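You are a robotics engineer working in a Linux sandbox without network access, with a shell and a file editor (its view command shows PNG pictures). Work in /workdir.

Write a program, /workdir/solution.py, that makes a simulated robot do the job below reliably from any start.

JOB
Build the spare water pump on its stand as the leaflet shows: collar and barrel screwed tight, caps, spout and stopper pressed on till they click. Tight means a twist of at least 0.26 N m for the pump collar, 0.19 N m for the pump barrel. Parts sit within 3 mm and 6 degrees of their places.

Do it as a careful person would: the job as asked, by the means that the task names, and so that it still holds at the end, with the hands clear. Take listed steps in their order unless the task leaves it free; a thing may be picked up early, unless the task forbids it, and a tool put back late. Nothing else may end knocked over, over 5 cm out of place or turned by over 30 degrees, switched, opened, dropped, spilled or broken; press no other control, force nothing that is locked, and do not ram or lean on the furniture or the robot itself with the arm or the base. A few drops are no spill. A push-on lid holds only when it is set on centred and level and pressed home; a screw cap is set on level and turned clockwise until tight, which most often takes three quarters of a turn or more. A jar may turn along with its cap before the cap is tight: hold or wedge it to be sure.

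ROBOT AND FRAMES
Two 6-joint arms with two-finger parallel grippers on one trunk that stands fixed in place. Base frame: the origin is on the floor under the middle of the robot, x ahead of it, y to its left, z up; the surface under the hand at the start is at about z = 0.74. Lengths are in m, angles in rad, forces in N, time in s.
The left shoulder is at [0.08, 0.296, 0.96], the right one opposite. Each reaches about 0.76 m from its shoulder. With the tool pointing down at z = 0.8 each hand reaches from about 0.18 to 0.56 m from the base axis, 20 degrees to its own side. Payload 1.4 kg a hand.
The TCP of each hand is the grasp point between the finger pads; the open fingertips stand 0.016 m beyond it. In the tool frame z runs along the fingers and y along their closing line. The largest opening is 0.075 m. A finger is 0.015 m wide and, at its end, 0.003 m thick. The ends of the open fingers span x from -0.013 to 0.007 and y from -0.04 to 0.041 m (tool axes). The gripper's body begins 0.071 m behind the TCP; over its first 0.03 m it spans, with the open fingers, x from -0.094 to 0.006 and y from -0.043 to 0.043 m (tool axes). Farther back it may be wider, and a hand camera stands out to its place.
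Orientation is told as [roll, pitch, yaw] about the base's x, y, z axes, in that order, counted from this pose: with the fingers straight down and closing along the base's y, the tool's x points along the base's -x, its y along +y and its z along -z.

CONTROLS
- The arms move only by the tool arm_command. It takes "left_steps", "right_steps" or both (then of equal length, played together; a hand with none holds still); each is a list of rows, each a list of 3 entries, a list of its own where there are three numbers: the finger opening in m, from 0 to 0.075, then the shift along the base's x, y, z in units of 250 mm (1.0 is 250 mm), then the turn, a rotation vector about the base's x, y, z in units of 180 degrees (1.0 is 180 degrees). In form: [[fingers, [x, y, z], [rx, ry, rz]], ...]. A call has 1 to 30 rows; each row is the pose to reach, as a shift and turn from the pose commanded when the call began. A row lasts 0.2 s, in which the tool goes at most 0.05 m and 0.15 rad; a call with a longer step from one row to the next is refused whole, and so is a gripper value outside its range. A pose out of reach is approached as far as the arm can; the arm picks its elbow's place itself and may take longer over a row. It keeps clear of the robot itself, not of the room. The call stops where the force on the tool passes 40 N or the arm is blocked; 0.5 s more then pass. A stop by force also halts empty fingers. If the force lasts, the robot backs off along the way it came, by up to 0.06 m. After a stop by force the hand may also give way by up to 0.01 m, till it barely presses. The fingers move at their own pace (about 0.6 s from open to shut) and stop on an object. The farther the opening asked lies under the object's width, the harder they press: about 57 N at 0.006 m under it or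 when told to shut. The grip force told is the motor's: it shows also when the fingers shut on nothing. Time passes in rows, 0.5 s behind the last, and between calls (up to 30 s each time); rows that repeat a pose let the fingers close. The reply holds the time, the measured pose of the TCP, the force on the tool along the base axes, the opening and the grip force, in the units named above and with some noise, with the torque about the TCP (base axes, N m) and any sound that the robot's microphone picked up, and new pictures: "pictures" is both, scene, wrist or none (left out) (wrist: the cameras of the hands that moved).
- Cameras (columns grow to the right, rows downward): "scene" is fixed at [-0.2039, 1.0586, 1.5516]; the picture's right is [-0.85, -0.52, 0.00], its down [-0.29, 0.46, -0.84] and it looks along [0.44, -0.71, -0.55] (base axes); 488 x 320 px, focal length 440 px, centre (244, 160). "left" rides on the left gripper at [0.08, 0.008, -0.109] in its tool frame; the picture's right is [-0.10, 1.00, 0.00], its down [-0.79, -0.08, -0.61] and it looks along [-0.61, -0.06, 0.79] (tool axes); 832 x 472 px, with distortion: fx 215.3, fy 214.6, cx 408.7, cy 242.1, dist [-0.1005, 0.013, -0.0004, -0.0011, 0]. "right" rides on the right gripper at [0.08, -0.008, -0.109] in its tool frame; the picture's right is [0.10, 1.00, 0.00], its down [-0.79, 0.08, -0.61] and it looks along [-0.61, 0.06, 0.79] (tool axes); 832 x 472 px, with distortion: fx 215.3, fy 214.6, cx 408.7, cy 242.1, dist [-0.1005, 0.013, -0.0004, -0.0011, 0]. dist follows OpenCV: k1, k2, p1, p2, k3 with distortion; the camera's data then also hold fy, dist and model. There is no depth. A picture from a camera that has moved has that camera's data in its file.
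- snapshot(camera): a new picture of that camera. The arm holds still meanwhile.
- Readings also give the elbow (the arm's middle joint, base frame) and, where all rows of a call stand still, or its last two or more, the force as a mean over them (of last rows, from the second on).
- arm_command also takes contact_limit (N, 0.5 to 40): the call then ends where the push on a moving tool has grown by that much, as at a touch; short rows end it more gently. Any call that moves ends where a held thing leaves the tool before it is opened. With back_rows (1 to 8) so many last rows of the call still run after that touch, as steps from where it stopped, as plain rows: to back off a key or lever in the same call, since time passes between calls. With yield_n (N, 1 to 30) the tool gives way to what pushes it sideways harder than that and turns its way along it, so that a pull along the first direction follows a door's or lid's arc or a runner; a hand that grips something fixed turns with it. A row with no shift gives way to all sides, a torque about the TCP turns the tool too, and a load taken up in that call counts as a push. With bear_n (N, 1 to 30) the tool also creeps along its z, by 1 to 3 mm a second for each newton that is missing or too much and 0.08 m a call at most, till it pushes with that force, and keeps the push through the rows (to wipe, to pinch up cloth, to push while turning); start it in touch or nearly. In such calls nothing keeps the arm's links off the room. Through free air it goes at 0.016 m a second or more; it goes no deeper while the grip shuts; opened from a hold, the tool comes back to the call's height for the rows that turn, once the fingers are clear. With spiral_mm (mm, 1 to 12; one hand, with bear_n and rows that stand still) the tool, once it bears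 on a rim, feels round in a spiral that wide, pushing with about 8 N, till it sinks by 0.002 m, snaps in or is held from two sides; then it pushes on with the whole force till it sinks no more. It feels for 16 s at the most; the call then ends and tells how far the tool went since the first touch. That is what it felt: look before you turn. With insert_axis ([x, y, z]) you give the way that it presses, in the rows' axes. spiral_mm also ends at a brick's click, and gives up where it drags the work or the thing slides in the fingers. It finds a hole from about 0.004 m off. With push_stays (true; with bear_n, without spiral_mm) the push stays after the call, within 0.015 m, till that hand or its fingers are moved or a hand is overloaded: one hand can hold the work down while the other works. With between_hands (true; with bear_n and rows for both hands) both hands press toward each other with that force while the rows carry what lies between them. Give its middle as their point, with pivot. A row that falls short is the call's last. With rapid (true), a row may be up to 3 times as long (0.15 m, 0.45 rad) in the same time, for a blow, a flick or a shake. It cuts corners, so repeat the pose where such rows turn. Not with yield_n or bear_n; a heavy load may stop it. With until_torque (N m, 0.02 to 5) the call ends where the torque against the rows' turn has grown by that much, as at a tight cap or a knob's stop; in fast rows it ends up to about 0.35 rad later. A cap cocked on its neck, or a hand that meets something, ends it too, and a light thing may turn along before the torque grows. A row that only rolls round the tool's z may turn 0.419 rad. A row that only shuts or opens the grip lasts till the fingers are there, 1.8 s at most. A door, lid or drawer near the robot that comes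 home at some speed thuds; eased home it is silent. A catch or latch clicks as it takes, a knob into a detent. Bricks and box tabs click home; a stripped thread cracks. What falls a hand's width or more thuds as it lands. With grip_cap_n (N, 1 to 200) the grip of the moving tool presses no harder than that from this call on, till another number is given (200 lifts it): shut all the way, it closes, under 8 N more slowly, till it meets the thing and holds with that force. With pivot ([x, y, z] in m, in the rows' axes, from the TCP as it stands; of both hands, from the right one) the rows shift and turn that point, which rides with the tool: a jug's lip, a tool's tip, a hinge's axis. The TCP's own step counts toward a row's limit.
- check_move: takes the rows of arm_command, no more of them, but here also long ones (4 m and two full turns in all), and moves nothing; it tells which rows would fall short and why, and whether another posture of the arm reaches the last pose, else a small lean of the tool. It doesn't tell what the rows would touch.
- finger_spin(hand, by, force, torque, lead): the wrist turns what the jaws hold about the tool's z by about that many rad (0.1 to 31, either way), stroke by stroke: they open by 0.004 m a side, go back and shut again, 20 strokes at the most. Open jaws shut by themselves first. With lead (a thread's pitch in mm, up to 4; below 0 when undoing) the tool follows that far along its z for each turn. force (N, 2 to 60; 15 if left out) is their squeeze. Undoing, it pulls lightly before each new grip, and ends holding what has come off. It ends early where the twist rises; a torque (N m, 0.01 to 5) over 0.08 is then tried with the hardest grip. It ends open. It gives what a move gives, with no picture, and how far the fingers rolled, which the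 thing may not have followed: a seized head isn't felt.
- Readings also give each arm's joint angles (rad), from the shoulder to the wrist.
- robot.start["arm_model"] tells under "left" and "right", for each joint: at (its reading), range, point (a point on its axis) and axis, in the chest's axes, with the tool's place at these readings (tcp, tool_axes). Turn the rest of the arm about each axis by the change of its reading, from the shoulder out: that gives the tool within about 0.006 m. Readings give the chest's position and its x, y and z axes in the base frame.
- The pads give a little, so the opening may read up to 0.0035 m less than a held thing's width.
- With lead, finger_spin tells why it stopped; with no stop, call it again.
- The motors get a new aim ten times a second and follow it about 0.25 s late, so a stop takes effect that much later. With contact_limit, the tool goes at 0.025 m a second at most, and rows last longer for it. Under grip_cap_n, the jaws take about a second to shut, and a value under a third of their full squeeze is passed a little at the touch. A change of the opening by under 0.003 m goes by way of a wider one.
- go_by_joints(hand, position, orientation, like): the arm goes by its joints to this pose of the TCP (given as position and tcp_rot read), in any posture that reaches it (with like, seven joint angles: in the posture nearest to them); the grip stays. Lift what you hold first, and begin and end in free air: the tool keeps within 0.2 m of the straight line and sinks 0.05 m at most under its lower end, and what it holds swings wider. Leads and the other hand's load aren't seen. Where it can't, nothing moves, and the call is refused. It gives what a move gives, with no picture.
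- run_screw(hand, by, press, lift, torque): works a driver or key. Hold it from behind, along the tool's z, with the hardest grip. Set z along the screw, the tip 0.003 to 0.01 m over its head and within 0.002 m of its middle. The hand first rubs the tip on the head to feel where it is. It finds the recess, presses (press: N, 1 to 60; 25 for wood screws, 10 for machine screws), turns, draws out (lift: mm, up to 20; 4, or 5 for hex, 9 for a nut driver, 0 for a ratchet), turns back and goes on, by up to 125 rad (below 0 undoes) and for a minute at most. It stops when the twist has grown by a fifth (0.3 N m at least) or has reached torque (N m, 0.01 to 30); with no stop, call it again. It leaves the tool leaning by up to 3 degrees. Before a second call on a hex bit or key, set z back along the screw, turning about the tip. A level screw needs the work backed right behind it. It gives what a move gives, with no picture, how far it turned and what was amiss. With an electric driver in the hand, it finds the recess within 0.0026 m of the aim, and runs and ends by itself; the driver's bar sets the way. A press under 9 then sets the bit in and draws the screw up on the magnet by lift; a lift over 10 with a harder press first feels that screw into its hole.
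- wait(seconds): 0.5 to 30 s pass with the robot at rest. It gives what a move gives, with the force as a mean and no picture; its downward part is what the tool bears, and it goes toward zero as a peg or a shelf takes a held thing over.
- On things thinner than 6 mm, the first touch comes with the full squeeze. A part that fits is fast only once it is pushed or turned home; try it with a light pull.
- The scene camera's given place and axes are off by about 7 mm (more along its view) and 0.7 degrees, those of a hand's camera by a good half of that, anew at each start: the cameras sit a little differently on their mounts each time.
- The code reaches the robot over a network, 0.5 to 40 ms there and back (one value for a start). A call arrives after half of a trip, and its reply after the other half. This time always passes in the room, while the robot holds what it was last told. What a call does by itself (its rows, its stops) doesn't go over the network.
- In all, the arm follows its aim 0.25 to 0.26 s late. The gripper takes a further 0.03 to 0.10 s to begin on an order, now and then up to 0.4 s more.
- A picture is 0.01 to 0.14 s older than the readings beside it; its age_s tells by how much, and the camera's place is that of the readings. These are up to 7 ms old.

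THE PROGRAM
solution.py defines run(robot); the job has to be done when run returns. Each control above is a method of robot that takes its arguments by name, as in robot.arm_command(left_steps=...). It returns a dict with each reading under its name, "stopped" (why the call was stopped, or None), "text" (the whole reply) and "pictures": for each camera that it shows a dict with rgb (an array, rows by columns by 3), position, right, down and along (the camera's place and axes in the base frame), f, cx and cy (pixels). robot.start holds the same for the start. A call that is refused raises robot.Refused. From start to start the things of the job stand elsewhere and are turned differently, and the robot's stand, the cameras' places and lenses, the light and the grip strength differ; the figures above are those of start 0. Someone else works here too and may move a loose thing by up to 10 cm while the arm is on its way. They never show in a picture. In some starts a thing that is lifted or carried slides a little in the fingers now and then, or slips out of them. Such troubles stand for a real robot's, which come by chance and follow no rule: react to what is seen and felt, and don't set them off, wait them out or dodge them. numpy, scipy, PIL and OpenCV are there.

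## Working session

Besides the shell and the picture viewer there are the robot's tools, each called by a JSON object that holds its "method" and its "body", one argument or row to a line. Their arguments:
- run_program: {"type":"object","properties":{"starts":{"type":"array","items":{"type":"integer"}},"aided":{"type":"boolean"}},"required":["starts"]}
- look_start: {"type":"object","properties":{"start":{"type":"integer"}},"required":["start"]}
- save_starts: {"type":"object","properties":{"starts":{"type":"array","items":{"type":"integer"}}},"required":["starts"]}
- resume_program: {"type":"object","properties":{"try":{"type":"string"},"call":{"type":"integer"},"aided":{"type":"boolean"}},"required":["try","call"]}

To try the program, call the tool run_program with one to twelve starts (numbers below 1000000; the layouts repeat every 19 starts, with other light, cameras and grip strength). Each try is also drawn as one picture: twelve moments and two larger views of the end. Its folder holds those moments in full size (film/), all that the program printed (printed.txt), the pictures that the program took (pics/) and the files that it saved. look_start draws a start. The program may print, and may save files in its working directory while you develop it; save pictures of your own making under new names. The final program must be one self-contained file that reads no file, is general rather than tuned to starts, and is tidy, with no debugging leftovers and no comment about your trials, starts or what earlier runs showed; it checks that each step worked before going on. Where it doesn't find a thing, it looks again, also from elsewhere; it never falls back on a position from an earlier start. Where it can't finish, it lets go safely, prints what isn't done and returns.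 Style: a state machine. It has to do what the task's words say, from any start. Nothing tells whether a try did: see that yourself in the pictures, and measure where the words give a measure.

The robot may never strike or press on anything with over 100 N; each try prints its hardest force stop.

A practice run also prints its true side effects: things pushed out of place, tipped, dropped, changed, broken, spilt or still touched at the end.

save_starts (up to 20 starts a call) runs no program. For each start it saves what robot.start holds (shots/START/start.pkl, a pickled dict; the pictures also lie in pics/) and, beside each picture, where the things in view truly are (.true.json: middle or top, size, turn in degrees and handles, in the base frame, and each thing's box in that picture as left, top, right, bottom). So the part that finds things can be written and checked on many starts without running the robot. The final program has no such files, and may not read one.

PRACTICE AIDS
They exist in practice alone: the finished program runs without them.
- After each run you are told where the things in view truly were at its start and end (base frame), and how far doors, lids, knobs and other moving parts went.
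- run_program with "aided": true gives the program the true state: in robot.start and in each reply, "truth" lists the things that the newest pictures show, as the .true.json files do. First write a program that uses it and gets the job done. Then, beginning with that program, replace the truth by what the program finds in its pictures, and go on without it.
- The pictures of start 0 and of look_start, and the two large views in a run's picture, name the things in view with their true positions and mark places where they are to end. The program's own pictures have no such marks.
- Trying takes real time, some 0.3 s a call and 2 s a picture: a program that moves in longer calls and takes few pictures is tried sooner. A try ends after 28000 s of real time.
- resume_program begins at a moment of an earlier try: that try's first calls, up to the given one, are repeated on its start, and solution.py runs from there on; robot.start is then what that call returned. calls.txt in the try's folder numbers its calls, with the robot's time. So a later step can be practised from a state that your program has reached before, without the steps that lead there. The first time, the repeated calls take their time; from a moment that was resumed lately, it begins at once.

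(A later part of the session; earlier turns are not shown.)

```bash
cd /workdir; cat src/35_search* src/40_arm*
```

```text
# ---------------------------------------------------------------- finding things

def hues(view, board, blockers):
    """Redness, blueness and brightness of each pixel, measured against the colour of the board."""
    image = cv2.GaussianBlur(np.float32(view.image), (0, 0), 1.0)
    points = carry(board.pose(), grid(np.linspace(-0.36, 0.36, 48), np.linspace(-0.13, 0.13, 16)))
    colours = sample(image, view.pixels(points))[view.shows(points, blockers)]
    if len(colours) < 20:
        return None
    greenness = np.log(colours + 4) @ [-0.7, 1, -0.3]
    green = colours[abs(greenness - np.sort(greenness)[int(0.8 * len(colours))]) < 0.05]
    red, green, blue = np.moveaxis(np.log(image / (np.median(green, axis=0) + 1) + 0.15), 2, 0)
    return red - green, blue - green, (red + green + blue) / 3 - np.log(1.15)


def best_place(votes, points, template, spins):
    """The pose at which a template, a function of its own x and y, gathers most votes on a map."""
    offsets = grid(*[np.arange(-44, 45) * np.linalg.norm(points[1, 0] - points[0, 0])] * 2)
    scores = np.array([cv2.filter2D(np.float32(votes), -1, np.float32(template(*(offsets @ turn(spin * UP)).T[:2]).T),
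                                    borderType=cv2.BORDER_CONSTANT) for spin in spins])
    k, i, j = np.unravel_index(scores.argmax(), scores.shape)
    return pose(turn(spins[k] * UP), points[i, j])


def board_guess(views, blockers):
    """Where the pictures show a green area of the board's size."""
    points, votes = grid(np.arange(0.1, 0.8, 0.01), np.arange(-0.7, 0.9, 0.01), BOARD_TOP), 0
    for view in views:
        red, green, _ = np.log(sample(cv2.blur(view.image, (5, 5)), view.pixels(points)) + 4).transpose(2, 0, 1)
        seen = view.shows(points, blockers)
        votes = votes + seen * (2 * ramp(green - red, *np.percentile((green - red)[seen], [40, 90])) - 1)
    return best_place(votes, points, lambda x, y: (abs(x) < BOARD_SIZE[0]) & (abs(y) < BOARD_SIZE[1]),
                      np.arange(-120, -59, 3) * DEG)


def fit_board(view, board, blockers):
    """Fit the board to the area that has its colour, which shadows along its edges don't have."""
    colours = hues(view, board, blockers)
    if colours is None:
        return
    red, blue, light = colours
    area = np.uint8((red < 0.05) & (red > -0.15) & (abs(blue) < 0.12) & (light < 0.42))
    sketch = copy.copy(view)
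    sketch.lens, sketch.focal, sketch.centre = np.zeros(5), np.array([200.0, 200.0]), np.array([420.0, 280.0])
    rays = grid(np.arange(-420, 420) / 200, np.arange(-280, 280) / 200, 1).transpose(1, 0, 2)
    area = cv2.remap(cv2.dilate(cv2.erode(area, np.ones((7, 7))), np.ones((9, 9))), np.float32(view.local_pixels(rays)),
                     None, cv2.INTER_NEAREST)
    if area.mean() < 0.02:
        return
    border = max(cv2.findContours(area, cv2.RETR_EXTERNAL, cv2.CHAIN_APPROX_NONE)[0], key=cv2.contourArea)
    sketch.image = np.dstack([cv2.GaussianBlur(cv2.fillPoly(0 * area + 200, [cv2.convexHull(border)], 0), (0, 0), 1)] * 3)
    sketch.covers = view.covers
    sketch.fit([board], blockers, (60, 45, 30, 20, 14, 10, 7, 5, 4, 3))


class Sighting:
    """A view that is kept for searching, with images of how like each part's colour its pixels are."""

    BENCH = 0.005 * grid(np.arange(-111, 111), np.arange(-38, 61))

    def __init__(self, view, board, own, colours):
        self.view, self.board = copy.copy(view), board
        self.view.camera, self.own = view.camera.frozen(board), [body.frozen(board) for body in own]
        red, blue, light = colours
        bench = carry(board.pose(), self.BENCH)
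        self.seen = self.view.shows(bench[1::3, 1::3], own).repeat(3, 0).repeat(3, 1)
        beside = (abs(self.BENCH[..., :2]) - BOARD_SIZE).max(2)
        table = view.pixels(bench)[self.seen & (beside > 0.015) & (beside < 0.06) & (self.BENCH[..., 1] > -0.15)]
        table_blue, table_light = (np.median(sample(image, table[None])) if len(table) else usual
                                   for image, usual in ((blue, -0.05), (light, 0.45)))
        likeness = {None: np.min([ramp(red, 0.02, 0.06), ramp(red, 0.26, 0.2), ramp(blue - table_blue, 0.018, 0.045),
                                  ramp(blue, 0.2, 0.12), ramp(light, -0.25, 0)], axis=0),
                    "leaflet": ramp(light - table_light, 0.1, 0.4)}
        for name, (a, b) in HUES.items():
            along, across = (red * a + blue * b) / np.hypot(a, b), abs(red * b - blue * a) / np.hypot(a, b)
            likeness[name] = ramp(along / np.hypot(a, b), 0.3, 0.65) * ramp(across - 0.2 * along, 0.13, 0.03)
        likeness["stand"] = np.maximum(likeness["stand"], 0.5 * np.min([ramp(red + blue, 0.05, 0.12), ramp(red, 0.2, 0.15),
                                                                  ramp(blue, 0.01, 0.04), ramp(light, 0.25, 0.1)], axis=0))
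        self.images = {name: np.uint8(255 * image) for name, image in likeness.items()}

    def likeness(self, body):
        return self.images.get(body.name, self.images[None])

    def map(self, body, height):
        """How like the body the bench looks, on a level at that height over the board."""
        return self.seen * sample(self.likeness(body),
                                  self.view.pixels(carry(self.board.pose(), self.BENCH + height * UP))) / 255


def leaflet_guess(leaflet, sightings):
    """Where a bright sheet of the leaflet's width rises from the table, in the board's frame."""
    votes = sum(s.map(leaflet, -4 * MM) for s in sightings) / (sum(s.seen for s in sightings) + 0.5)
    points = Sighting.BENCH[::2, ::2] + (TABLE - BOARD_TOP) * UP
    foot = best_place((votes * (Sighting.BENCH[..., 1] > BOARD_SIZE[1]))[::2, ::2], points,
                      lambda x, y: (abs(y) < 0.035) * (abs(x) < 0.26) * np.where((abs(x) < 0.21) & (y > -MM), 1, -1),
                      np.arange(-21, 22, 3) * DEG)
    return foot @ shift(y=91 * MM)


Find = namedtuple("Find", "score place part")


def merit(option):
    return option.score


class Finder:
    """Looks for parts in kept views: first by their colour, then by their outline in each resting pose."""

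    SHIFTS = grid(*[np.linspace(-0.024, 0.024, 33)] * 2)
    OWN = (Sighting.BENCH[..., :2] < NEIGHBOUR).any(2)
    RING = np.array([turn(k * np.pi / 16 * UP)[:, 0] for k in range(32)])

    def __init__(self, cell, sightings):
        self.cell, self.sightings = cell, sightings

    def spots(self, part, height):
        """Places on the bench where something has about the part's colour and size."""
        size = np.clip(np.ptp(part.core[:, 0]) / 0.01, 1.2, 5)
        votes = 0
        for sighting in self.sightings:
            like = np.float32(sighting.map(part, height))
            blob = cv2.GaussianBlur(like, (0, 0), 0.6 * size) - cv2.GaussianBlur(like, (0, 0), 2 * size)
            votes = votes + np.sqrt(np.maximum(cv2.dilate(blob, np.ones((3, 3))), 0))
        votes = cv2.GaussianBlur(votes / (sum(s.seen for s in self.sightings) + 0.5), (0, 0), 1)
        peaks = (votes == cv2.dilate(votes, np.ones((7, 7)))) & (votes > 0.1) & self.OWN
        return Sighting.BENCH[peaks][np.argsort(-votes[peaks])]

    def poses(self, part, spot, rest):
        """Ways in which the part may rest so at a spot: flat on a surface, or leaning over an edge."""
        if rest is part.rests[0] and part.name == "spout":
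            return [SPOUT_HOLDER]
        floors = self.cell.floor(spot + (part.radius + 10 * MM) * self.RING, part)
        supports = [shift(z=height) for height in np.unique(floors)]
        if np.ptp(floors) and rest is part.rests[0] and part.radius > 0.012 and part.name != "stand":
            across = np.cross(UP, unit((floors.mean() - floors) @ self.RING))
            supports += [pose(turn(lean * across), (floors.min() + lean * part.radius) * UP)
                         for lean in np.ptp(floors) / part.radius * np.array([0.6, 0.85])]
        return [pose(t=spot) @ support @ pose(turn(k * 105 * DEG * UP)) @ rest
                for k in range(1 if abs(rest[2, 2]) > 0.99 else 24) for support in supports]

    def stands(self, part, place):
        """Whether a part could stand upright so, neither sunk into an edge nor afloat."""
        def gaps(radius):
            ring = carry(place, radius * self.RING)
            return ring[:, 2] - self.cell.floor(ring, part)

        if part.name in ("spout", "stand") or tilt(place) < DEG:
            return part.name in ("spout", "stand") or gaps(part.radius - 3 * MM).min() > -MM and gaps(3 * MM).min() < MM
        return gaps(5 * MM).max() > 2 * MM and gaps(part.radius + 2 * MM)[carry(place, self.RING)[:, 2].argmax()] < 9 * MM

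    def judge(self, part, solids, place, sightings, summed=False):
        """How well the views show the solids near a pose, and the pose shifted to where they do best.

        The score is a mean over the outline; if summed, every edge that fits better than by chance adds to it."""
        ghost, board = copy.copy(part), self.cell.board.pose()
        ghost.parent, ghost.local, ghost.solids = None, board @ place, solids
        middle, total, weight = carry(place, part.middle), np.zeros(self.SHIFTS.shape[:2]), 0.15
        for sighting, blockers in sightings:
            view = sighting.view
            outline = view.outline(ghost, blockers)
            share = len(outline) / max(outline.total, 1)
            if share > 0.4 and len(outline) > 7:
                shifts = view.pixels(carry(board, middle + self.SHIFTS)) - view.pixels(carry(board, middle))
                reach = int(min(np.abs(shifts).max(), 30)) + 2
                score = cv2.dilate(view.matches(outline, reach, sighting.likeness(part)), np.ones((3, 3)))
                score = sample(np.maximum(score, 0.85 * cv2.dilate(score, np.ones((7, 7)))), shifts + reach)
                total += len(outline) * (score - 0.2) if summed else share * score
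                weight += 0 if summed else share
        total = cv2.GaussianBlur(total, (0, 0), 0.6)
        return total.max() / weight, pose(t=self.SHIFTS[np.unravel_index(total.argmax(), total.shape)]) @ place

    def witnesses(self, part, middle):
        """The sightings that show a place best, each with the bodies that hide some of what is around it."""
        point, found = carry(self.cell.board.pose(), middle), []
        around = point + part.size * np.vstack([np.eye(3), -np.eye(3), np.zeros(3)]) * 0.8
        others = [body for body in self.cell.things() if body is not part]
        for sighting in self.sightings:
            view = sighting.view
            if view.covers(point):
                blockers = [body for body in sighting.own + others if view.hidden(around, [body]).any()]
                sight = point - view.camera.place()
                quality = view.shows(around, blockers).mean() ** 2 * (sight @ view.camera.pose()[:3, 2]) / (sight @ sight) ** 1.5
                found.append((quality, sighting, blockers))
        return [entry[1:] for entry in sorted(found, key=lambda entry: -entry[0])[:4] if entry[0] > 0]

    def best(self, part, rest, spot):
        """The best match of the part's core at a spot. Standing firm on the board is preferred where it fits as well."""
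        def rated(place, witnesses):
            score, place = self.judge(part, part.solids[:None if part.name == "spout" else 1], place, witnesses)
            score -= 0.07 if rest is not part.rests[0] else 0 if self.stands(part, place) else 0.15
            score -= 0.05 * sum(np.hypot(*(place[:3, 3] - miss)[:2]) < 0.025 for miss in part.misses)
            return Find(score - 0.04 * (abs(place[:2, 3]) > BOARD_SIZE + 0.02).any(), place, part)

        witnesses, tried = self.witnesses(part, spot + carry(rest, part.middle)[2] * UP), []
        for place in self.poses(part, spot, rest):
            tried.append(rated(place, witnesses[:1]))
            if len(tried) == 7 and max(tried, key=merit).score < 0.18:
                break
        return max((rated(find.place, witnesses) if find.score > 0.15 else find for find in sorted(tried, key=merit)[-4:]),
                   key=merit)

    def spun(self, part, place):
        """The pose turned to where the whole part fits best: about its own axis, or if it lies, end for end."""
        witnesses = self.witnesses(part, carry(place, part.middle))[:2]
        if abs(place[2, 2]) < 0.5:
            spins = [about(carry(place, part.middle), (half + k) * DEG * UP) @ place
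                     for half in (0, 180) for k in (-10, -5, 0, 5, 10)]
            return max((self.judge(part, part.solids, T, witnesses, True) for T in spins), key=lambda pair: pair[0])[1]
        spins = [place @ pose(turn(k * 6 * DEG * UP)) for k in range({"stand": 30, "collar": 60}.get(part.name, 1))]
        return max(spins, key=lambda T: self.judge(part, part.solids, T, witnesses)[0])

    def vacant(self, spot, room):
        """Whether neither the leaflet nor a known part stands at a spot."""
        x, y, _ = carry(inverse(self.cell.leaflet.local), spot)
        return (abs(x) > 0.225 or y < -0.105) and all(
            np.hypot(*(spot - carry(part.local, part.middle))[:2]) > room + np.ptp(part.core, axis=0).min() / 2
            for part in self.cell.loose())

    def finds(self, part, rests, near):
        """Matches at the likeliest spots that no known part takes up, if asked only around `near`."""
        for rest in rests:
            if rest is part.rests[0] and part.name == "spout":
                spots = [carry(SPOUT_HOLDER, part.middle) * [1, 1, 0]]
            else:
                spots = [spot for spot in self.spots(part, carry(rest, part.middle)[2] - 3 * MM)
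                         if self.vacant(spot, 0) and (near is None or np.hypot(*(spot - near)[:2]) < 0.15)]
            yield from (self.best(part, rest, spot) for spot in spots[:5 if part.name in HUES else 24 // len(rests) + 4])

    def search(self, parts, near=None):
        """Enter the parts that are found in the belief: first those that clearly stand upright, then the rest."""
        for least, count in ((0.66, 1), (0.33, None)):
            finds = [find for part in parts if not part.known for find in self.finds(part, part.rests[:count], near)]
            for score, place, part in sorted(finds, key=merit, reverse=True):
                if score > least and not part.known and self.vacant(carry(place, part.middle), 2 * MM):
                    place = self.spun(part, place)
                    firm = min(abs(place[2, 2] - rest[2, 2]) for rest in part.rests) < 1e-4 and part.name != "spout"
                    part.put(self.cell.board, place, doubt(4, 0.3, 0.1, 5) if firm else doubt(4, 1.5, 3, 5))
                    part.known = True


# ---------------------------------------------------------------- arms

class Kinematics:
    """Closed-form kinematics of one arm. Joints: base, shoulder, elbow, wrist pitch, wrist yaw, roll."""

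    UPPER, FORE, CRANK, WRIST, HAND, OFFSET = 0.264, 0.2523, 0.2402, 0.0741, 0.166, 0.044

    def __init__(self, model, chest):
        self.sign = -model["axis"][0][2]
        self.base = np.array([*model["point"][0][:2], model["point"][1][2]]) + chest
        self.low, self.high = np.delete(np.array(model["range"]), 2, 0).T
        self.low[2] = self.CRANK + 0.3

    def plane(self, base_angle):
        a = -self.sign * base_angle
        out, side = np.array([np.cos(a), np.sin(a), 0]), np.array([-np.sin(a), np.cos(a), 0])
        return side, lambda lean: np.sin(lean) * out + np.cos(lean) * UP

    def chain(self, q):
        """A point on each joint's axis, the axes, and the pose of the tool."""
        side, way = self.plane(q[0])
        shoulder = self.base + 0.02 * way(np.pi / 2)
        elbow = shoulder + self.UPPER * way(q[1])
        wrist = elbow + self.FORE * way(q[1] + q[2] - self.CRANK)
        lean, yaw = q[1] + q[2] + q[3], self.sign * (q[4] - np.pi / 2)
        knuckle = wrist + self.WRIST * way(lean)
        z = way(lean) * np.cos(yaw) + side * np.sin(yaw)
        x = turn(-self.sign * q[5] * z) @ way(lean + np.pi / 2)
        tool = pose(np.column_stack([x, np.cross(z, x), z]), knuckle + self.HAND * z + self.OFFSET * x)
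        axes = [-self.sign * UP, side, side, side, -self.sign * way(lean + np.pi / 2), -self.sign * z]
        return np.array([self.base, shoulder, elbow, wrist, knuckle, knuckle]), np.array(axes), tool

    def forward(self, q):
        return self.chain(q)[2]

    def links(self, q, first):
        """Points along the arm from one joint to the last, and in the motor that stands out from the wrist."""
        points, axes, _ = self.chain(q)
        motor = points[4] + 0.06 * self.sign * axes[4] + 0.1 * (points[3] - points[4])
        return np.vstack([np.linspace(a, b, 7) for a, b in zip(points[first:4], points[first + 1:])] + [motor])

    def joints(self, T):
        """Joint angles for a pose of the tool; beyond its reach the elbow bends the wrong way."""
        x, z = T[:3, 0], T[:3, 2]
        knuckle = T[:3, 3] - self.HAND * z - self.OFFSET * x - self.base
        base = -self.sign * heading(knuckle)
        side, way = self.plane(base)
        lean = np.arctan2(z @ way(np.pi / 2), z[2]) % (2 * np.pi)
        wrist = knuckle - self.WRIST * way(lean)
        out, up = wrist @ way(np.pi / 2) - 0.02, wrist[2]
        cosine = max((out ** 2 + up ** 2 - self.UPPER ** 2 - self.FORE ** 2) / (2 * self.UPPER * self.FORE), -1)
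        bend = np.arccos(cosine) if cosine < 1 else 4 * (1 - cosine)
        shoulder = np.arctan2(out, up) - np.arctan2(self.FORE * np.sin(bend), self.UPPER + self.FORE * np.cos(bend))
        front = way(lean + np.pi / 2)
        return np.array([base, shoulder, bend + self.CRANK, lean - shoulder - bend - self.CRANK,
                         np.pi / 2 + self.sign * np.arcsin(np.clip(z @ side, -1, 1)),
                         -self.sign * np.arctan2(x @ np.cross(z, front), x @ front)])

    def room(self, q):
        """How far the nearest joint is from its end; negative if it is past it."""
        return min((q - self.low).min(), (self.high - q).min())

    def within_reach(self, T):
        q = self.joints(T)
        return T if self.room(q) > 0.005 else self.forward(np.clip(q, self.low + 0.005, self.high - 0.005))


class ArmError:
    """Where the tool truly is for given readings: a skewed mount, joint offsets and sag, all learned."""

    SIGMA = np.array([0.01] * 3 + [0.025] * 2 + [0.02, 0.025, 0.025, 0.05, 0.05, 0.04] + [0.001, 0.002, 0.005, 0.02])
    MASSES = (1.5, 1.0, 0.5, 0.9)

    def __init__(self, belief, kinematics):
        self.kinematics, self.values = kinematics, np.zeros(len(self.SIGMA))
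        self.read = self.cached = None
        belief.add(self, self.SIGMA)

    def nudge(self, step):
        self.values, self.cached = self.values + step, None

    def note(self, read):
        self.read, self.cached = read, None

    def correct(self, read):
        """The true pose for a pose as read, and how it moves with each error."""
        points, axes, tool = self.kinematics.chain(self.kinematics.joints(read))
        weights = [(points[1] + points[2]) / 2, (points[2] + points[3]) / 2, points[4], points[4] + 0.07 * tool[:3, 2]]
        sag = np.array([sum(-9.8 * mass * np.cross(at - points[j], UP) @ axes[j]
                            for mass, at in zip(self.MASSES[j - 1:], weights[j - 1:])) for j in (1, 2, 3, 4)])
        angles = self.values[3:11] + np.r_[0, 0, 0, sag * self.values[11:], 0]
        motion, twists = pose(t=self.values[:3]), []
        for point, axis, angle in zip([points[0], points[0], *points], [*np.eye(3)[:2], *axes], angles):
            moved = motion[:3, :3] @ axis
            twists.append(np.r_[np.cross(carry(motion, point), moved), moved])
            motion = motion @ about(point, axis * angle)
        twists = np.array(twists).T
        return motion @ read, np.hstack([np.eye(6)[:, :3], twists, twists[:, 3:7] * sag])

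    def reading_for(self, true, rounds=5):
        read = true
        for _ in range(rounds):
            read = read @ inverse(self.correct(read)[0]) @ true
        return read

    def pose(self):
        self.cached = self.cached or self.correct(self.read)
        return self.cached[0]

    def rates(self):
        self.pose()
        rates = np.zeros((6, len(self.belief.spread)))
        rates[:, self.slot] = self.cached[1]
        return rates
```

```bash
cd /workdir; cat src/50_hand*
```

```text
class Setback(Exception):
    """A move or a step didn't go as planned."""


class Arm:
    """One arm: its frames in the belief, and its moves. Goals are true poses of the tool, aims are as read."""

    OPEN, NARROW = 0.075, 0.03
    SHAKE = np.array([0.006, 0.02, -0.02, 0.018, 0.016, 0.012])
    LAG = np.array([[-0.005, -0.005, -0.003, -0.03, -0.03, -0.03], [0.005, 0.005, 0.008, 0.03, 0.03, 0.03]])

    def __init__(self, cell, side):
        start = cell.robot.start
        self.cell, self.side, self.opening, self.held, self.pinch = cell, side, self.OPEN, None, None
        self.kinematics = Kinematics(start["arm_model"][side], start["chest position"])
        self.error = ArmError(cell.belief, self.kinematics)
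        self.tool, self.read = Frame(cell.belief, self.error), np.eye(4)
        self.fingers = Body(cell.belief, "fingers", finger_solids(self.OPEN), DARK, self.tool)
        self.hand = Body(cell.belief, "hand", hand_solids(self.OPEN), DARK, self.tool)
        self.note(start)
        self.aim, self.lag, self.free = self.read, np.zeros(6), None
        outward = np.sign(self.kinematics.base[1]) * 35 * DEG
        self.home = self.kinematics.joints(pose(hand_axes(outward, -0.3), self.kinematics.base * [1, 1, 0]
                                                + turn(outward * UP) @ [0.28, 0, 1.02]))
        self.mount = inverse(self.read) @ camera_pose(start["pictures"][side])
        self.camera = Frame(cell.belief, self.tool, self.mount, doubt(3, 3, 0.35, 0.35))

    def note(self, reply):
        roll, pitch, yaw = reply[self.side + "_tcp_rot"]
        self.moved_to(pose(hand_axes(yaw, pitch, roll), reply[self.side + "_position"]))
        self.gap, self.force = reply[self.side + "_finger_gap"], np.array(reply[self.side + "_contact_force"])
        self.fingers.shape(finger_solids(round(self.gap, 4)))
        self.hand.shape(hand_solids(round(self.gap, 3)))

    def moved_to(self, read):
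        change = inverse(self.read) @ read
        moved = np.linalg.norm(change[:3, 3]) / 0.1 + np.linalg.norm(rotvec(change[:3, :3])) / 0.5
        self.read = read
        self.error.note(read)
        if moved > 0.01:
            self.cell.belief.fade(self.tool, np.exp(-moved), doubt(0.6, 0.6, 0.1, 0.15))

    def pose(self):
        return self.tool.pose()

    def reading_for(self, goal):
        return self.error.reading_for(goal @ inverse(self.tool.local))

    def joints(self):
        return self.kinematics.joints(self.read)

    def joints_for(self, goal):
        return self.kinematics.joints(self.error.reading_for(goal, 1))

    def ahead(self, read):
        """The aim at which the soft arm comes to rest at a reading."""
        return pose(turn(self.lag[3:]) @ read[:3, :3], read[:3, 3] + self.lag[:3])

    def aim_for(self, goal):
        return self.ahead(self.reading_for(goal))

    def call(self, aims, **options):
        """Send the arm through some aims. Tells why it ended short, if it did."""
        aims = [self.kinematics.within_reach(aim) for aim in aims]
        rows = [[min(self.opening, self.OPEN), list((T[:3, 3] - self.aim[:3, 3]) / 0.25),
                 list(rotvec(T[:3, :3] @ self.aim[:3, :3].T) / np.pi)] for T in aims]
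        reply = self.cell.note(self.cell.robot.arm_command(**{self.side + "_steps": rows}, **options))
        self.cell.listen(self, reply["text"])
        stop = reply["stopped"] or ("out of reach" if "out of reach" in reply["text"] else None)
        self.aim = self.read if stop else aims[-1]
        if self.held and self.gap < 0.5 * STEPS[self.held.name].width:
            part = self.held
            self.cell.lose(part)
            raise Setback(f"the {part.name} slipped out of the fingers")
        return stop

    @staticmethod
    def line(start, end, stride=0.048, twist=0.145):
        step, spin = end[:3, 3] - start[:3, 3], rotvec(end[:3, :3] @ start[:3, :3].T)
        count = int(max(np.linalg.norm(step) / stride, np.linalg.norm(spin) / twist)) + 1
        return [pose(turn(spin * k / count) @ start[:3, :3], start[:3, 3] + step * k / count)
                for k in range(1, count + 1)]

    def follow(self, aims, **options):
        """Like call, for any number of aims at any distance."""
        aims = [T for a, b in zip([self.aim] + aims, aims) for T in self.line(a, b)]
        while aims:
            turned = np.cumsum([np.linalg.norm(rotvec(a[:3, :3].T @ b[:3, :3])) for a, b in zip([self.aim] + aims, aims)])
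            count = min(30, int((turned < 3.1).sum()))
            stop, aims = self.call(aims[:count], **options), aims[count:]
            if stop:
                return stop
        return None

    def go(self, aims):
        stop = self.follow(aims)
        if stop:
            raise Setback(f"the {self.side} arm was stopped: {stop}")

    def straight(self, goal, stride=0.012):
        self.go(self.line(self.aim, self.aim_for(goal), stride))

    def move(self, way):
        """Shift the hand; where it can't rise straight, the whole arm leans back."""
        aim = pose(t=way) @ self.aim
        if self.kinematics.room(self.kinematics.joints(aim)) < 0:
            aim = self.kinematics.forward(self.kinematics.joints(self.aim) - [0, way[2] / 0.42, 0, 0, 0, 0])
        if way.any():
            aims = self.line(self.aim, aim, 0.005)
            self.go(self.shaken(aims, [0.5] * len(aims)) + aims[-1:])

    def shaken(self, aims, strengths):
        """Aims with all joints rocking about them, so that friction can't hold the joints back."""
        rows = []
        for k, (aim, strength) in enumerate(zip(aims, strengths)):
            signs = np.array([(-1) ** ((k + 1) // 2)] + 5 * [(-1) ** (k // 2)])
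            rows.append(self.kinematics.forward(self.kinematics.joints(aim) + strength * self.SHAKE * signs))
        return rows

    def settle(self, goal, tries=1, within=doubt(0.3, 0.75)):
        """Come to rest at a goal in free air, learning how far the arm stays behind its aim."""
        wanted = self.reading_for(goal)
        for _ in range(tries):
            aim = self.ahead(wanted)
            aims = self.line(self.aim, aim, 0.006)[:-1]
            self.go(self.shaken(aims + [aim] * 12, [0.7] * len(aims) + list(np.linspace(1.05, 0.15, 12))) + [aim])
            miss = np.r_[(wanted - self.read)[:3, 3], rotvec(wanted[:3, :3] @ self.read[:3, :3].T)]
            if miss[2] < -9 * MM or np.hypot(*miss[:2]) > 10 * MM:
                raise Setback(f"something is in the way of the {self.side} hand")
            gain = 0.4 + 0.3 * ramp(abs(miss) / ([MM] * 3 + [0.004] * 3), 1, 4)
            self.lag = np.clip(self.lag + gain * miss, *self.LAG)
            if np.linalg.norm(miss[:3] / within[:3]) < 1:
                return

    def glide(self, goal, strength=0.75, rows=8):
        """Go a short way in touch with things, rocking slightly."""
        aims = self.line(self.aim, self.aim_for(goal), 0.002)
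        aims += aims[-1:] * max(2, rows - len(aims))
        self.go(self.shaken(aims, [strength] * len(aims)) + aims[-1:])

    def rock(self, goal, radius):
        """Press lightly toward a goal while circling around it."""
        aim = self.aim_for(goal)
        aims = [pose(t=radius * turn(k * 15 * DEG * UP)[:, 0]) @ aim for k in range(24)] + [aim] * 4
        self.go(self.shaken(aims, [0.9] * len(aims)) + [aim])

    def relax(self, keep=0.0):
        """Stop pressing on whatever the hand touches, but for a push down of up to `keep`; tells what is kept."""
        rest = self.ahead(self.read)
        kept = np.clip((rest - self.aim)[2, 3], 0.4 * keep, keep)
        self.go(self.line(self.aim, lifted(rest, -kept), 0.006))
        return kept

    def grip(self, opening, rise=0.0, **options):
        self.opening = opening
        self.call([lifted(self.aim, rise)] * 3, **options)

    def release(self, opening, rise=0.0):
        """Open the fingers, but not against anything that stands beside them."""
        before = self.gap
        self.grip(opening, rise)
        if self.gap < min(opening, self.OPEN) - 3 * MM:
            self.grip((before + self.gap) / 2)

    def hold(self, part, point):
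        """Note that the fingers have closed on a point of a part."""
        lean = 1 if tilt(part.pose()) < 3 * DEG else 3
        part.attach(self.tool)
        self.held, self.pinch = part, point
        self.centre(doubt(1 + abs(carry(part.local, point)[1]) / MM, 0.7, lean, 2))

    def centre(self, sigma):
        """The held part may have shifted by about sigma, but its axis is midway between the pads."""
        part, belief = self.held, self.cell.belief
        belief.loosen(part, sigma, self.pinch)
        points, across = self.pinch - np.outer([0, 0.02], UP), part.local[1, :3]
        rates = np.zeros((2, len(belief.spread)))
        rates[:, part.slot] = np.hstack([[across] * 2, np.cross(points, across)])
        belief.observe(rates, -carry(part.local, points)[:, 1], np.array([0.3, 0.6]) * MM)

    def calibrate(self, views):
        """Find where the camera sits on the hand: there the open fingers stand out dark in all views."""
        outline = views[0].outline(self.fingers)
        offsets = np.stack(np.meshgrid(*[np.arange(-15, 16, 1.5)] * 2, np.arange(-18, 19, 3)), -1).reshape(-1, 1, 3) * MM
        pixels = views[0].local_pixels(carry(inverse(self.camera.pose()), outline.points) - offsets)
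        light = sum(np.log(cv2.blur(np.float32(view.image).mean(2), (3, 3)) + 8) for view in views) / len(views)
        rise = sample(light, pixels + 1.5 * outline.normals) - sample(light, pixels - 1.5 * outline.normals)
        best = offsets[np.tanh(rise / 0.3).mean(1).argmax(), 0]
        self.camera.put(self.tool, self.camera.local @ pose(t=best), doubt(1.5, 2.5, 0.35, 0.35))

    def look(self):
        return self.view(self.cell.note(self.cell.robot.snapshot(camera=self.side)))

    def view(self, reply):
        picture = reply["pictures"][self.side]
        self.moved_to(camera_pose(picture) @ inverse(self.mount))
        return View(picture, self.camera)


class Cell:
    """The two arms and all that is known about the bench."""

    def __init__(self, robot):
        self.robot, self.belief, self.clicked, self.unseen = robot, Belief(), set(), 0
        self.arms = [Arm(self, side) for side in ("left", "right")]
        self.platform = Body(self.belief, "platform", PLATFORM, DARK)
        self.board = Body(self.belief, "board", BOARD, DARK, blur=0.25)
        self.holders = Body(self.belief, "holders", HOLDERS, LIGHT, self.board, blur=0.4)
        self.leaflet = Body(self.belief, "leaflet", LEAFLET, LIGHT, self.board, blur=2)
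        self.parts = {name: Part(self.belief, name, self.board) for name in STEPS}
        self.stand, self.readings = self.parts["stand"], {}
        self.note(robot.start)

    def note(self, reply):
        if "left_position" in reply or "right_position" in reply:
            self.readings = {**self.readings, **reply, "pictures": None, "text": ""}
            for arm in self.arms:
                arm.note(self.readings)
        return reply

    def listen(self, arm, text):
        """A snap tells that the part at hand has clicked on, a pop that it has come off again."""
        pressed = [part for part in self.pump() + [arm.held] if part and STEPS[part.name].joint == "pressed"]
        for sound in re.findall(r"\b(?:snap|pop)\b", text) if pressed else ():
            part = min(pressed, key=lambda part: (part is not arm.held, np.linalg.norm(part.place() - arm.pose()[:3, 3])))
            self.clicked = self.clicked | {part} if sound == "snap" else self.clicked - {part}

    def other(self, arm):
        return self.arms[arm is self.arms[0]]

    def loose(self):
        return [part for part in self.parts.values() if part.known and part.parent is self.board]

    def pump(self):
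        """The stand and what is on it."""
        return [part for part in self.parts.values() if self.stand.known and self.stand in (part, part.parent)]

    def things(self):
        return [body for body in (self.leaflet, self.holders, *self.parts.values())
                if body.known and (self.stand.known or body.parent is not self.stand)]

    def own(self):
        """The pieces of the robot that get into its pictures."""
        return [self.platform] + [body for arm in self.arms for body in (arm.fingers, arm.hand)]

    def floor(self, points, part=None):
        """The height of what lies under points, all in the board's frame: table, board or the stand's plate."""
        heights = np.where((abs(points[..., :2]) < BOARD_SIZE).all(-1), 0, TABLE - BOARD_TOP)
        if self.stand.known and part is not self.stand:
            local = carry(inverse(self.stand.pose()) @ self.board.pose(), points)
            heights[(abs(local[..., :2]) < PLATE[:2]).all(-1)] = PLATE[2]
        return heights

    def seat(self, part):
        """Where a part belongs: upright on the stand, over the part that takes it."""
        step = STEPS[part.name]
        host = self.parts[step.host]
        host = host.local if host.parent is self.stand else np.eye(4) if host is self.stand else (
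            inverse(self.stand.pose()) @ self.seat(host))
        place = pose(turn(heading(host[:, 0]) * UP), host[:3, 3]) @ SOCKETS.get(part.name, np.eye(4))
        return self.stand.pose() @ lifted(place, step.seat - place[2, 3])

    def lose(self, part):
        """Forget where a part is; its frame keeps the place where it was last."""
        part.attach(self.board)
        part.known = False
        for arm in self.arms:
            arm.held = None if arm.held is part else arm.held

    def sighting(self, view):
        colours = hues(view, self.board, self.own() + self.pump())
        return [Sighting(view, self.board, self.own(), colours)] if colours else []

    def study(self, arm, view, focus=(), count=6):
        """Fit the fingers, the bodies in focus and the largest others. Tells how well each shows, if at all."""
        blockers, eye = self.things() + self.own(), view.camera.place()
        others = sorted((body for body in self.things() if body not in (*focus, self.leaflet)
                         and view.covers(carry(body.pose(), body.middle))),
                        key=lambda body: np.linalg.norm(body.place() - eye) / min(body.size, 0.05))
        shown = {}
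        for body in (arm.fingers, *others[:2], *focus, *others[2:]):
            if body in focus or len(shown) <= count:
                score = view.locate(body, blockers)
                shown.update({} if score is None else {body: score})
        view.fit([body for body, score in shown.items() if score > body.least], blockers)
        return shown

    def see(self, arm, focus=(), view=None):
        """Take a picture and learn from it. It is a setback if something in focus isn't at its place."""
        view = view or arm.look()
        shown, gone = self.study(arm, view, focus), []
        for part in self.loose():
            family = [body for body in (self.pump() if part is self.stand else [part]) if body in shown]
            if any(shown[body] > body.least for body in family):
                self.unseen *= part is not self.stand
            elif family and (part in focus or view.clear(part, self.things() + self.own())) and self.trace(arm, view, part):
                print(f"The {part.name} was not at its place" + ("; found it again." if part.known else "."))
                gone.append(part)
        for part in set(gone) & {*focus, self.stand}:
            raise Setback(f"the {part.name} has moved")
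        return shown

    def trace(self, arm, view, part):
        """Look nearby for a part that doesn't show; tells if it's gone. The stand, often in shadow, gets some grace."""
        place, spread, part.known = part.local, self.belief.spread.copy(), False
        Finder(self, self.sighting(view)).search([part], place[:3, 3])
        if part is self.stand:
            self.unseen += 1
            if self.unseen < 4 and (not part.known or np.linalg.norm((part.local - place)[:3, 3]) < 0.01):
                part.local, self.belief.spread, part.known = place, spread, True
                return False
        if part.known:
            self.study(arm, view, [part], 0)
        part.misses.append(place[:3, 3])
        return True

    def examine(self, arm, part):
        """See a part that is to be picked; one that stands on an edge may lean over it."""
        view, spot = arm.look(), part.local[:3, 3] * [1, 1, 0]
        if part.parent is self.board and part.name not in ("stand", "spout") and tilt(part.local) < 30 * DEG:
            places = [place @ pose(turn(heading(part.local[:, 0]) * UP))
                      for place in Finder(self, []).poses(part, spot, part.rests[0])]
            if len(places) > 1 and view.choose(part, places, self.things() + self.own(), 0.05):
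                self.belief.loosen(part, doubt(4, 1.5, 3, 2))
        return self.see(arm, [part], view)

    def inspect(self, arm, focus=(), lean=0.6):
        """See how a part sits in the fingers: it may have slid down in them, or turned by about `lean` degrees."""
        part, view = arm.held, arm.look()
        self.study(arm, view, count=0)
        down = -arm.pose()[2, :3] * [1, 0, 1]
        places = [pose(t=slide * MM * down) @ part.local for slide in (4, 8, 12)]
        if view.choose(part, places, self.things() + self.own(), 0.12, 0.3, reach=2):
            print(f"The {part.name} has slid in the fingers.")
            arm.centre(doubt(1.2, 2.5, 2, 1))
        else:
            arm.centre(doubt(0.7, 1.5, lean, 0.7))
        return self.see(arm, [*focus, part], view)

    def find_spin(self, arm, part):
        """See a part that has been turned on the pump."""
        view = arm.look()
        if not part.round:
            view.choose(part, [part.local @ pose(turn(angle * DEG * UP)) for angle in range(-84, 85, 8)],
                        self.things() + self.own(), 0.06)
        return self.see(arm, [part], view)

    def take_stock(self, shots):
        """Find everything from scratch in pictures that are kept with their arms and readings."""
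        def replay():
            for arm, readings, reply in shots:
                self.note(readings)
                yield arm, arm.view(reply)
            self.note(now)

        now, sightings = self.readings, []
        for arm in () if self.leaflet.known else self.arms:
            arm.calibrate([view for owner, view in replay() if owner is arm])
        for arm, view in replay():
            self.study(arm, view)
            fit_board(view, self.board, self.own())
            sightings += self.sighting(view)
        if not self.leaflet.known:
            self.leaflet.put(self.board, leaflet_guess(self.leaflet, sightings), doubt(12, 0.3, 0.1, 3))
        self.leaflet.known = self.holders.known = True
        Finder(self, sightings).search(self.parts.values())
        for arm in self.arms:
            self.belief.loosen(arm.error, 0.2 * ArmError.SIGMA)
            self.belief.loosen(arm.camera, doubt(0.5, 0.5, 0.1, 0.1))
        for arm, view in replay():
            self.study(arm, view, count=14)
            view.fit([self.leaflet], self.things() + self.own(), (10, 7, 5, 4, 3, 2))
```

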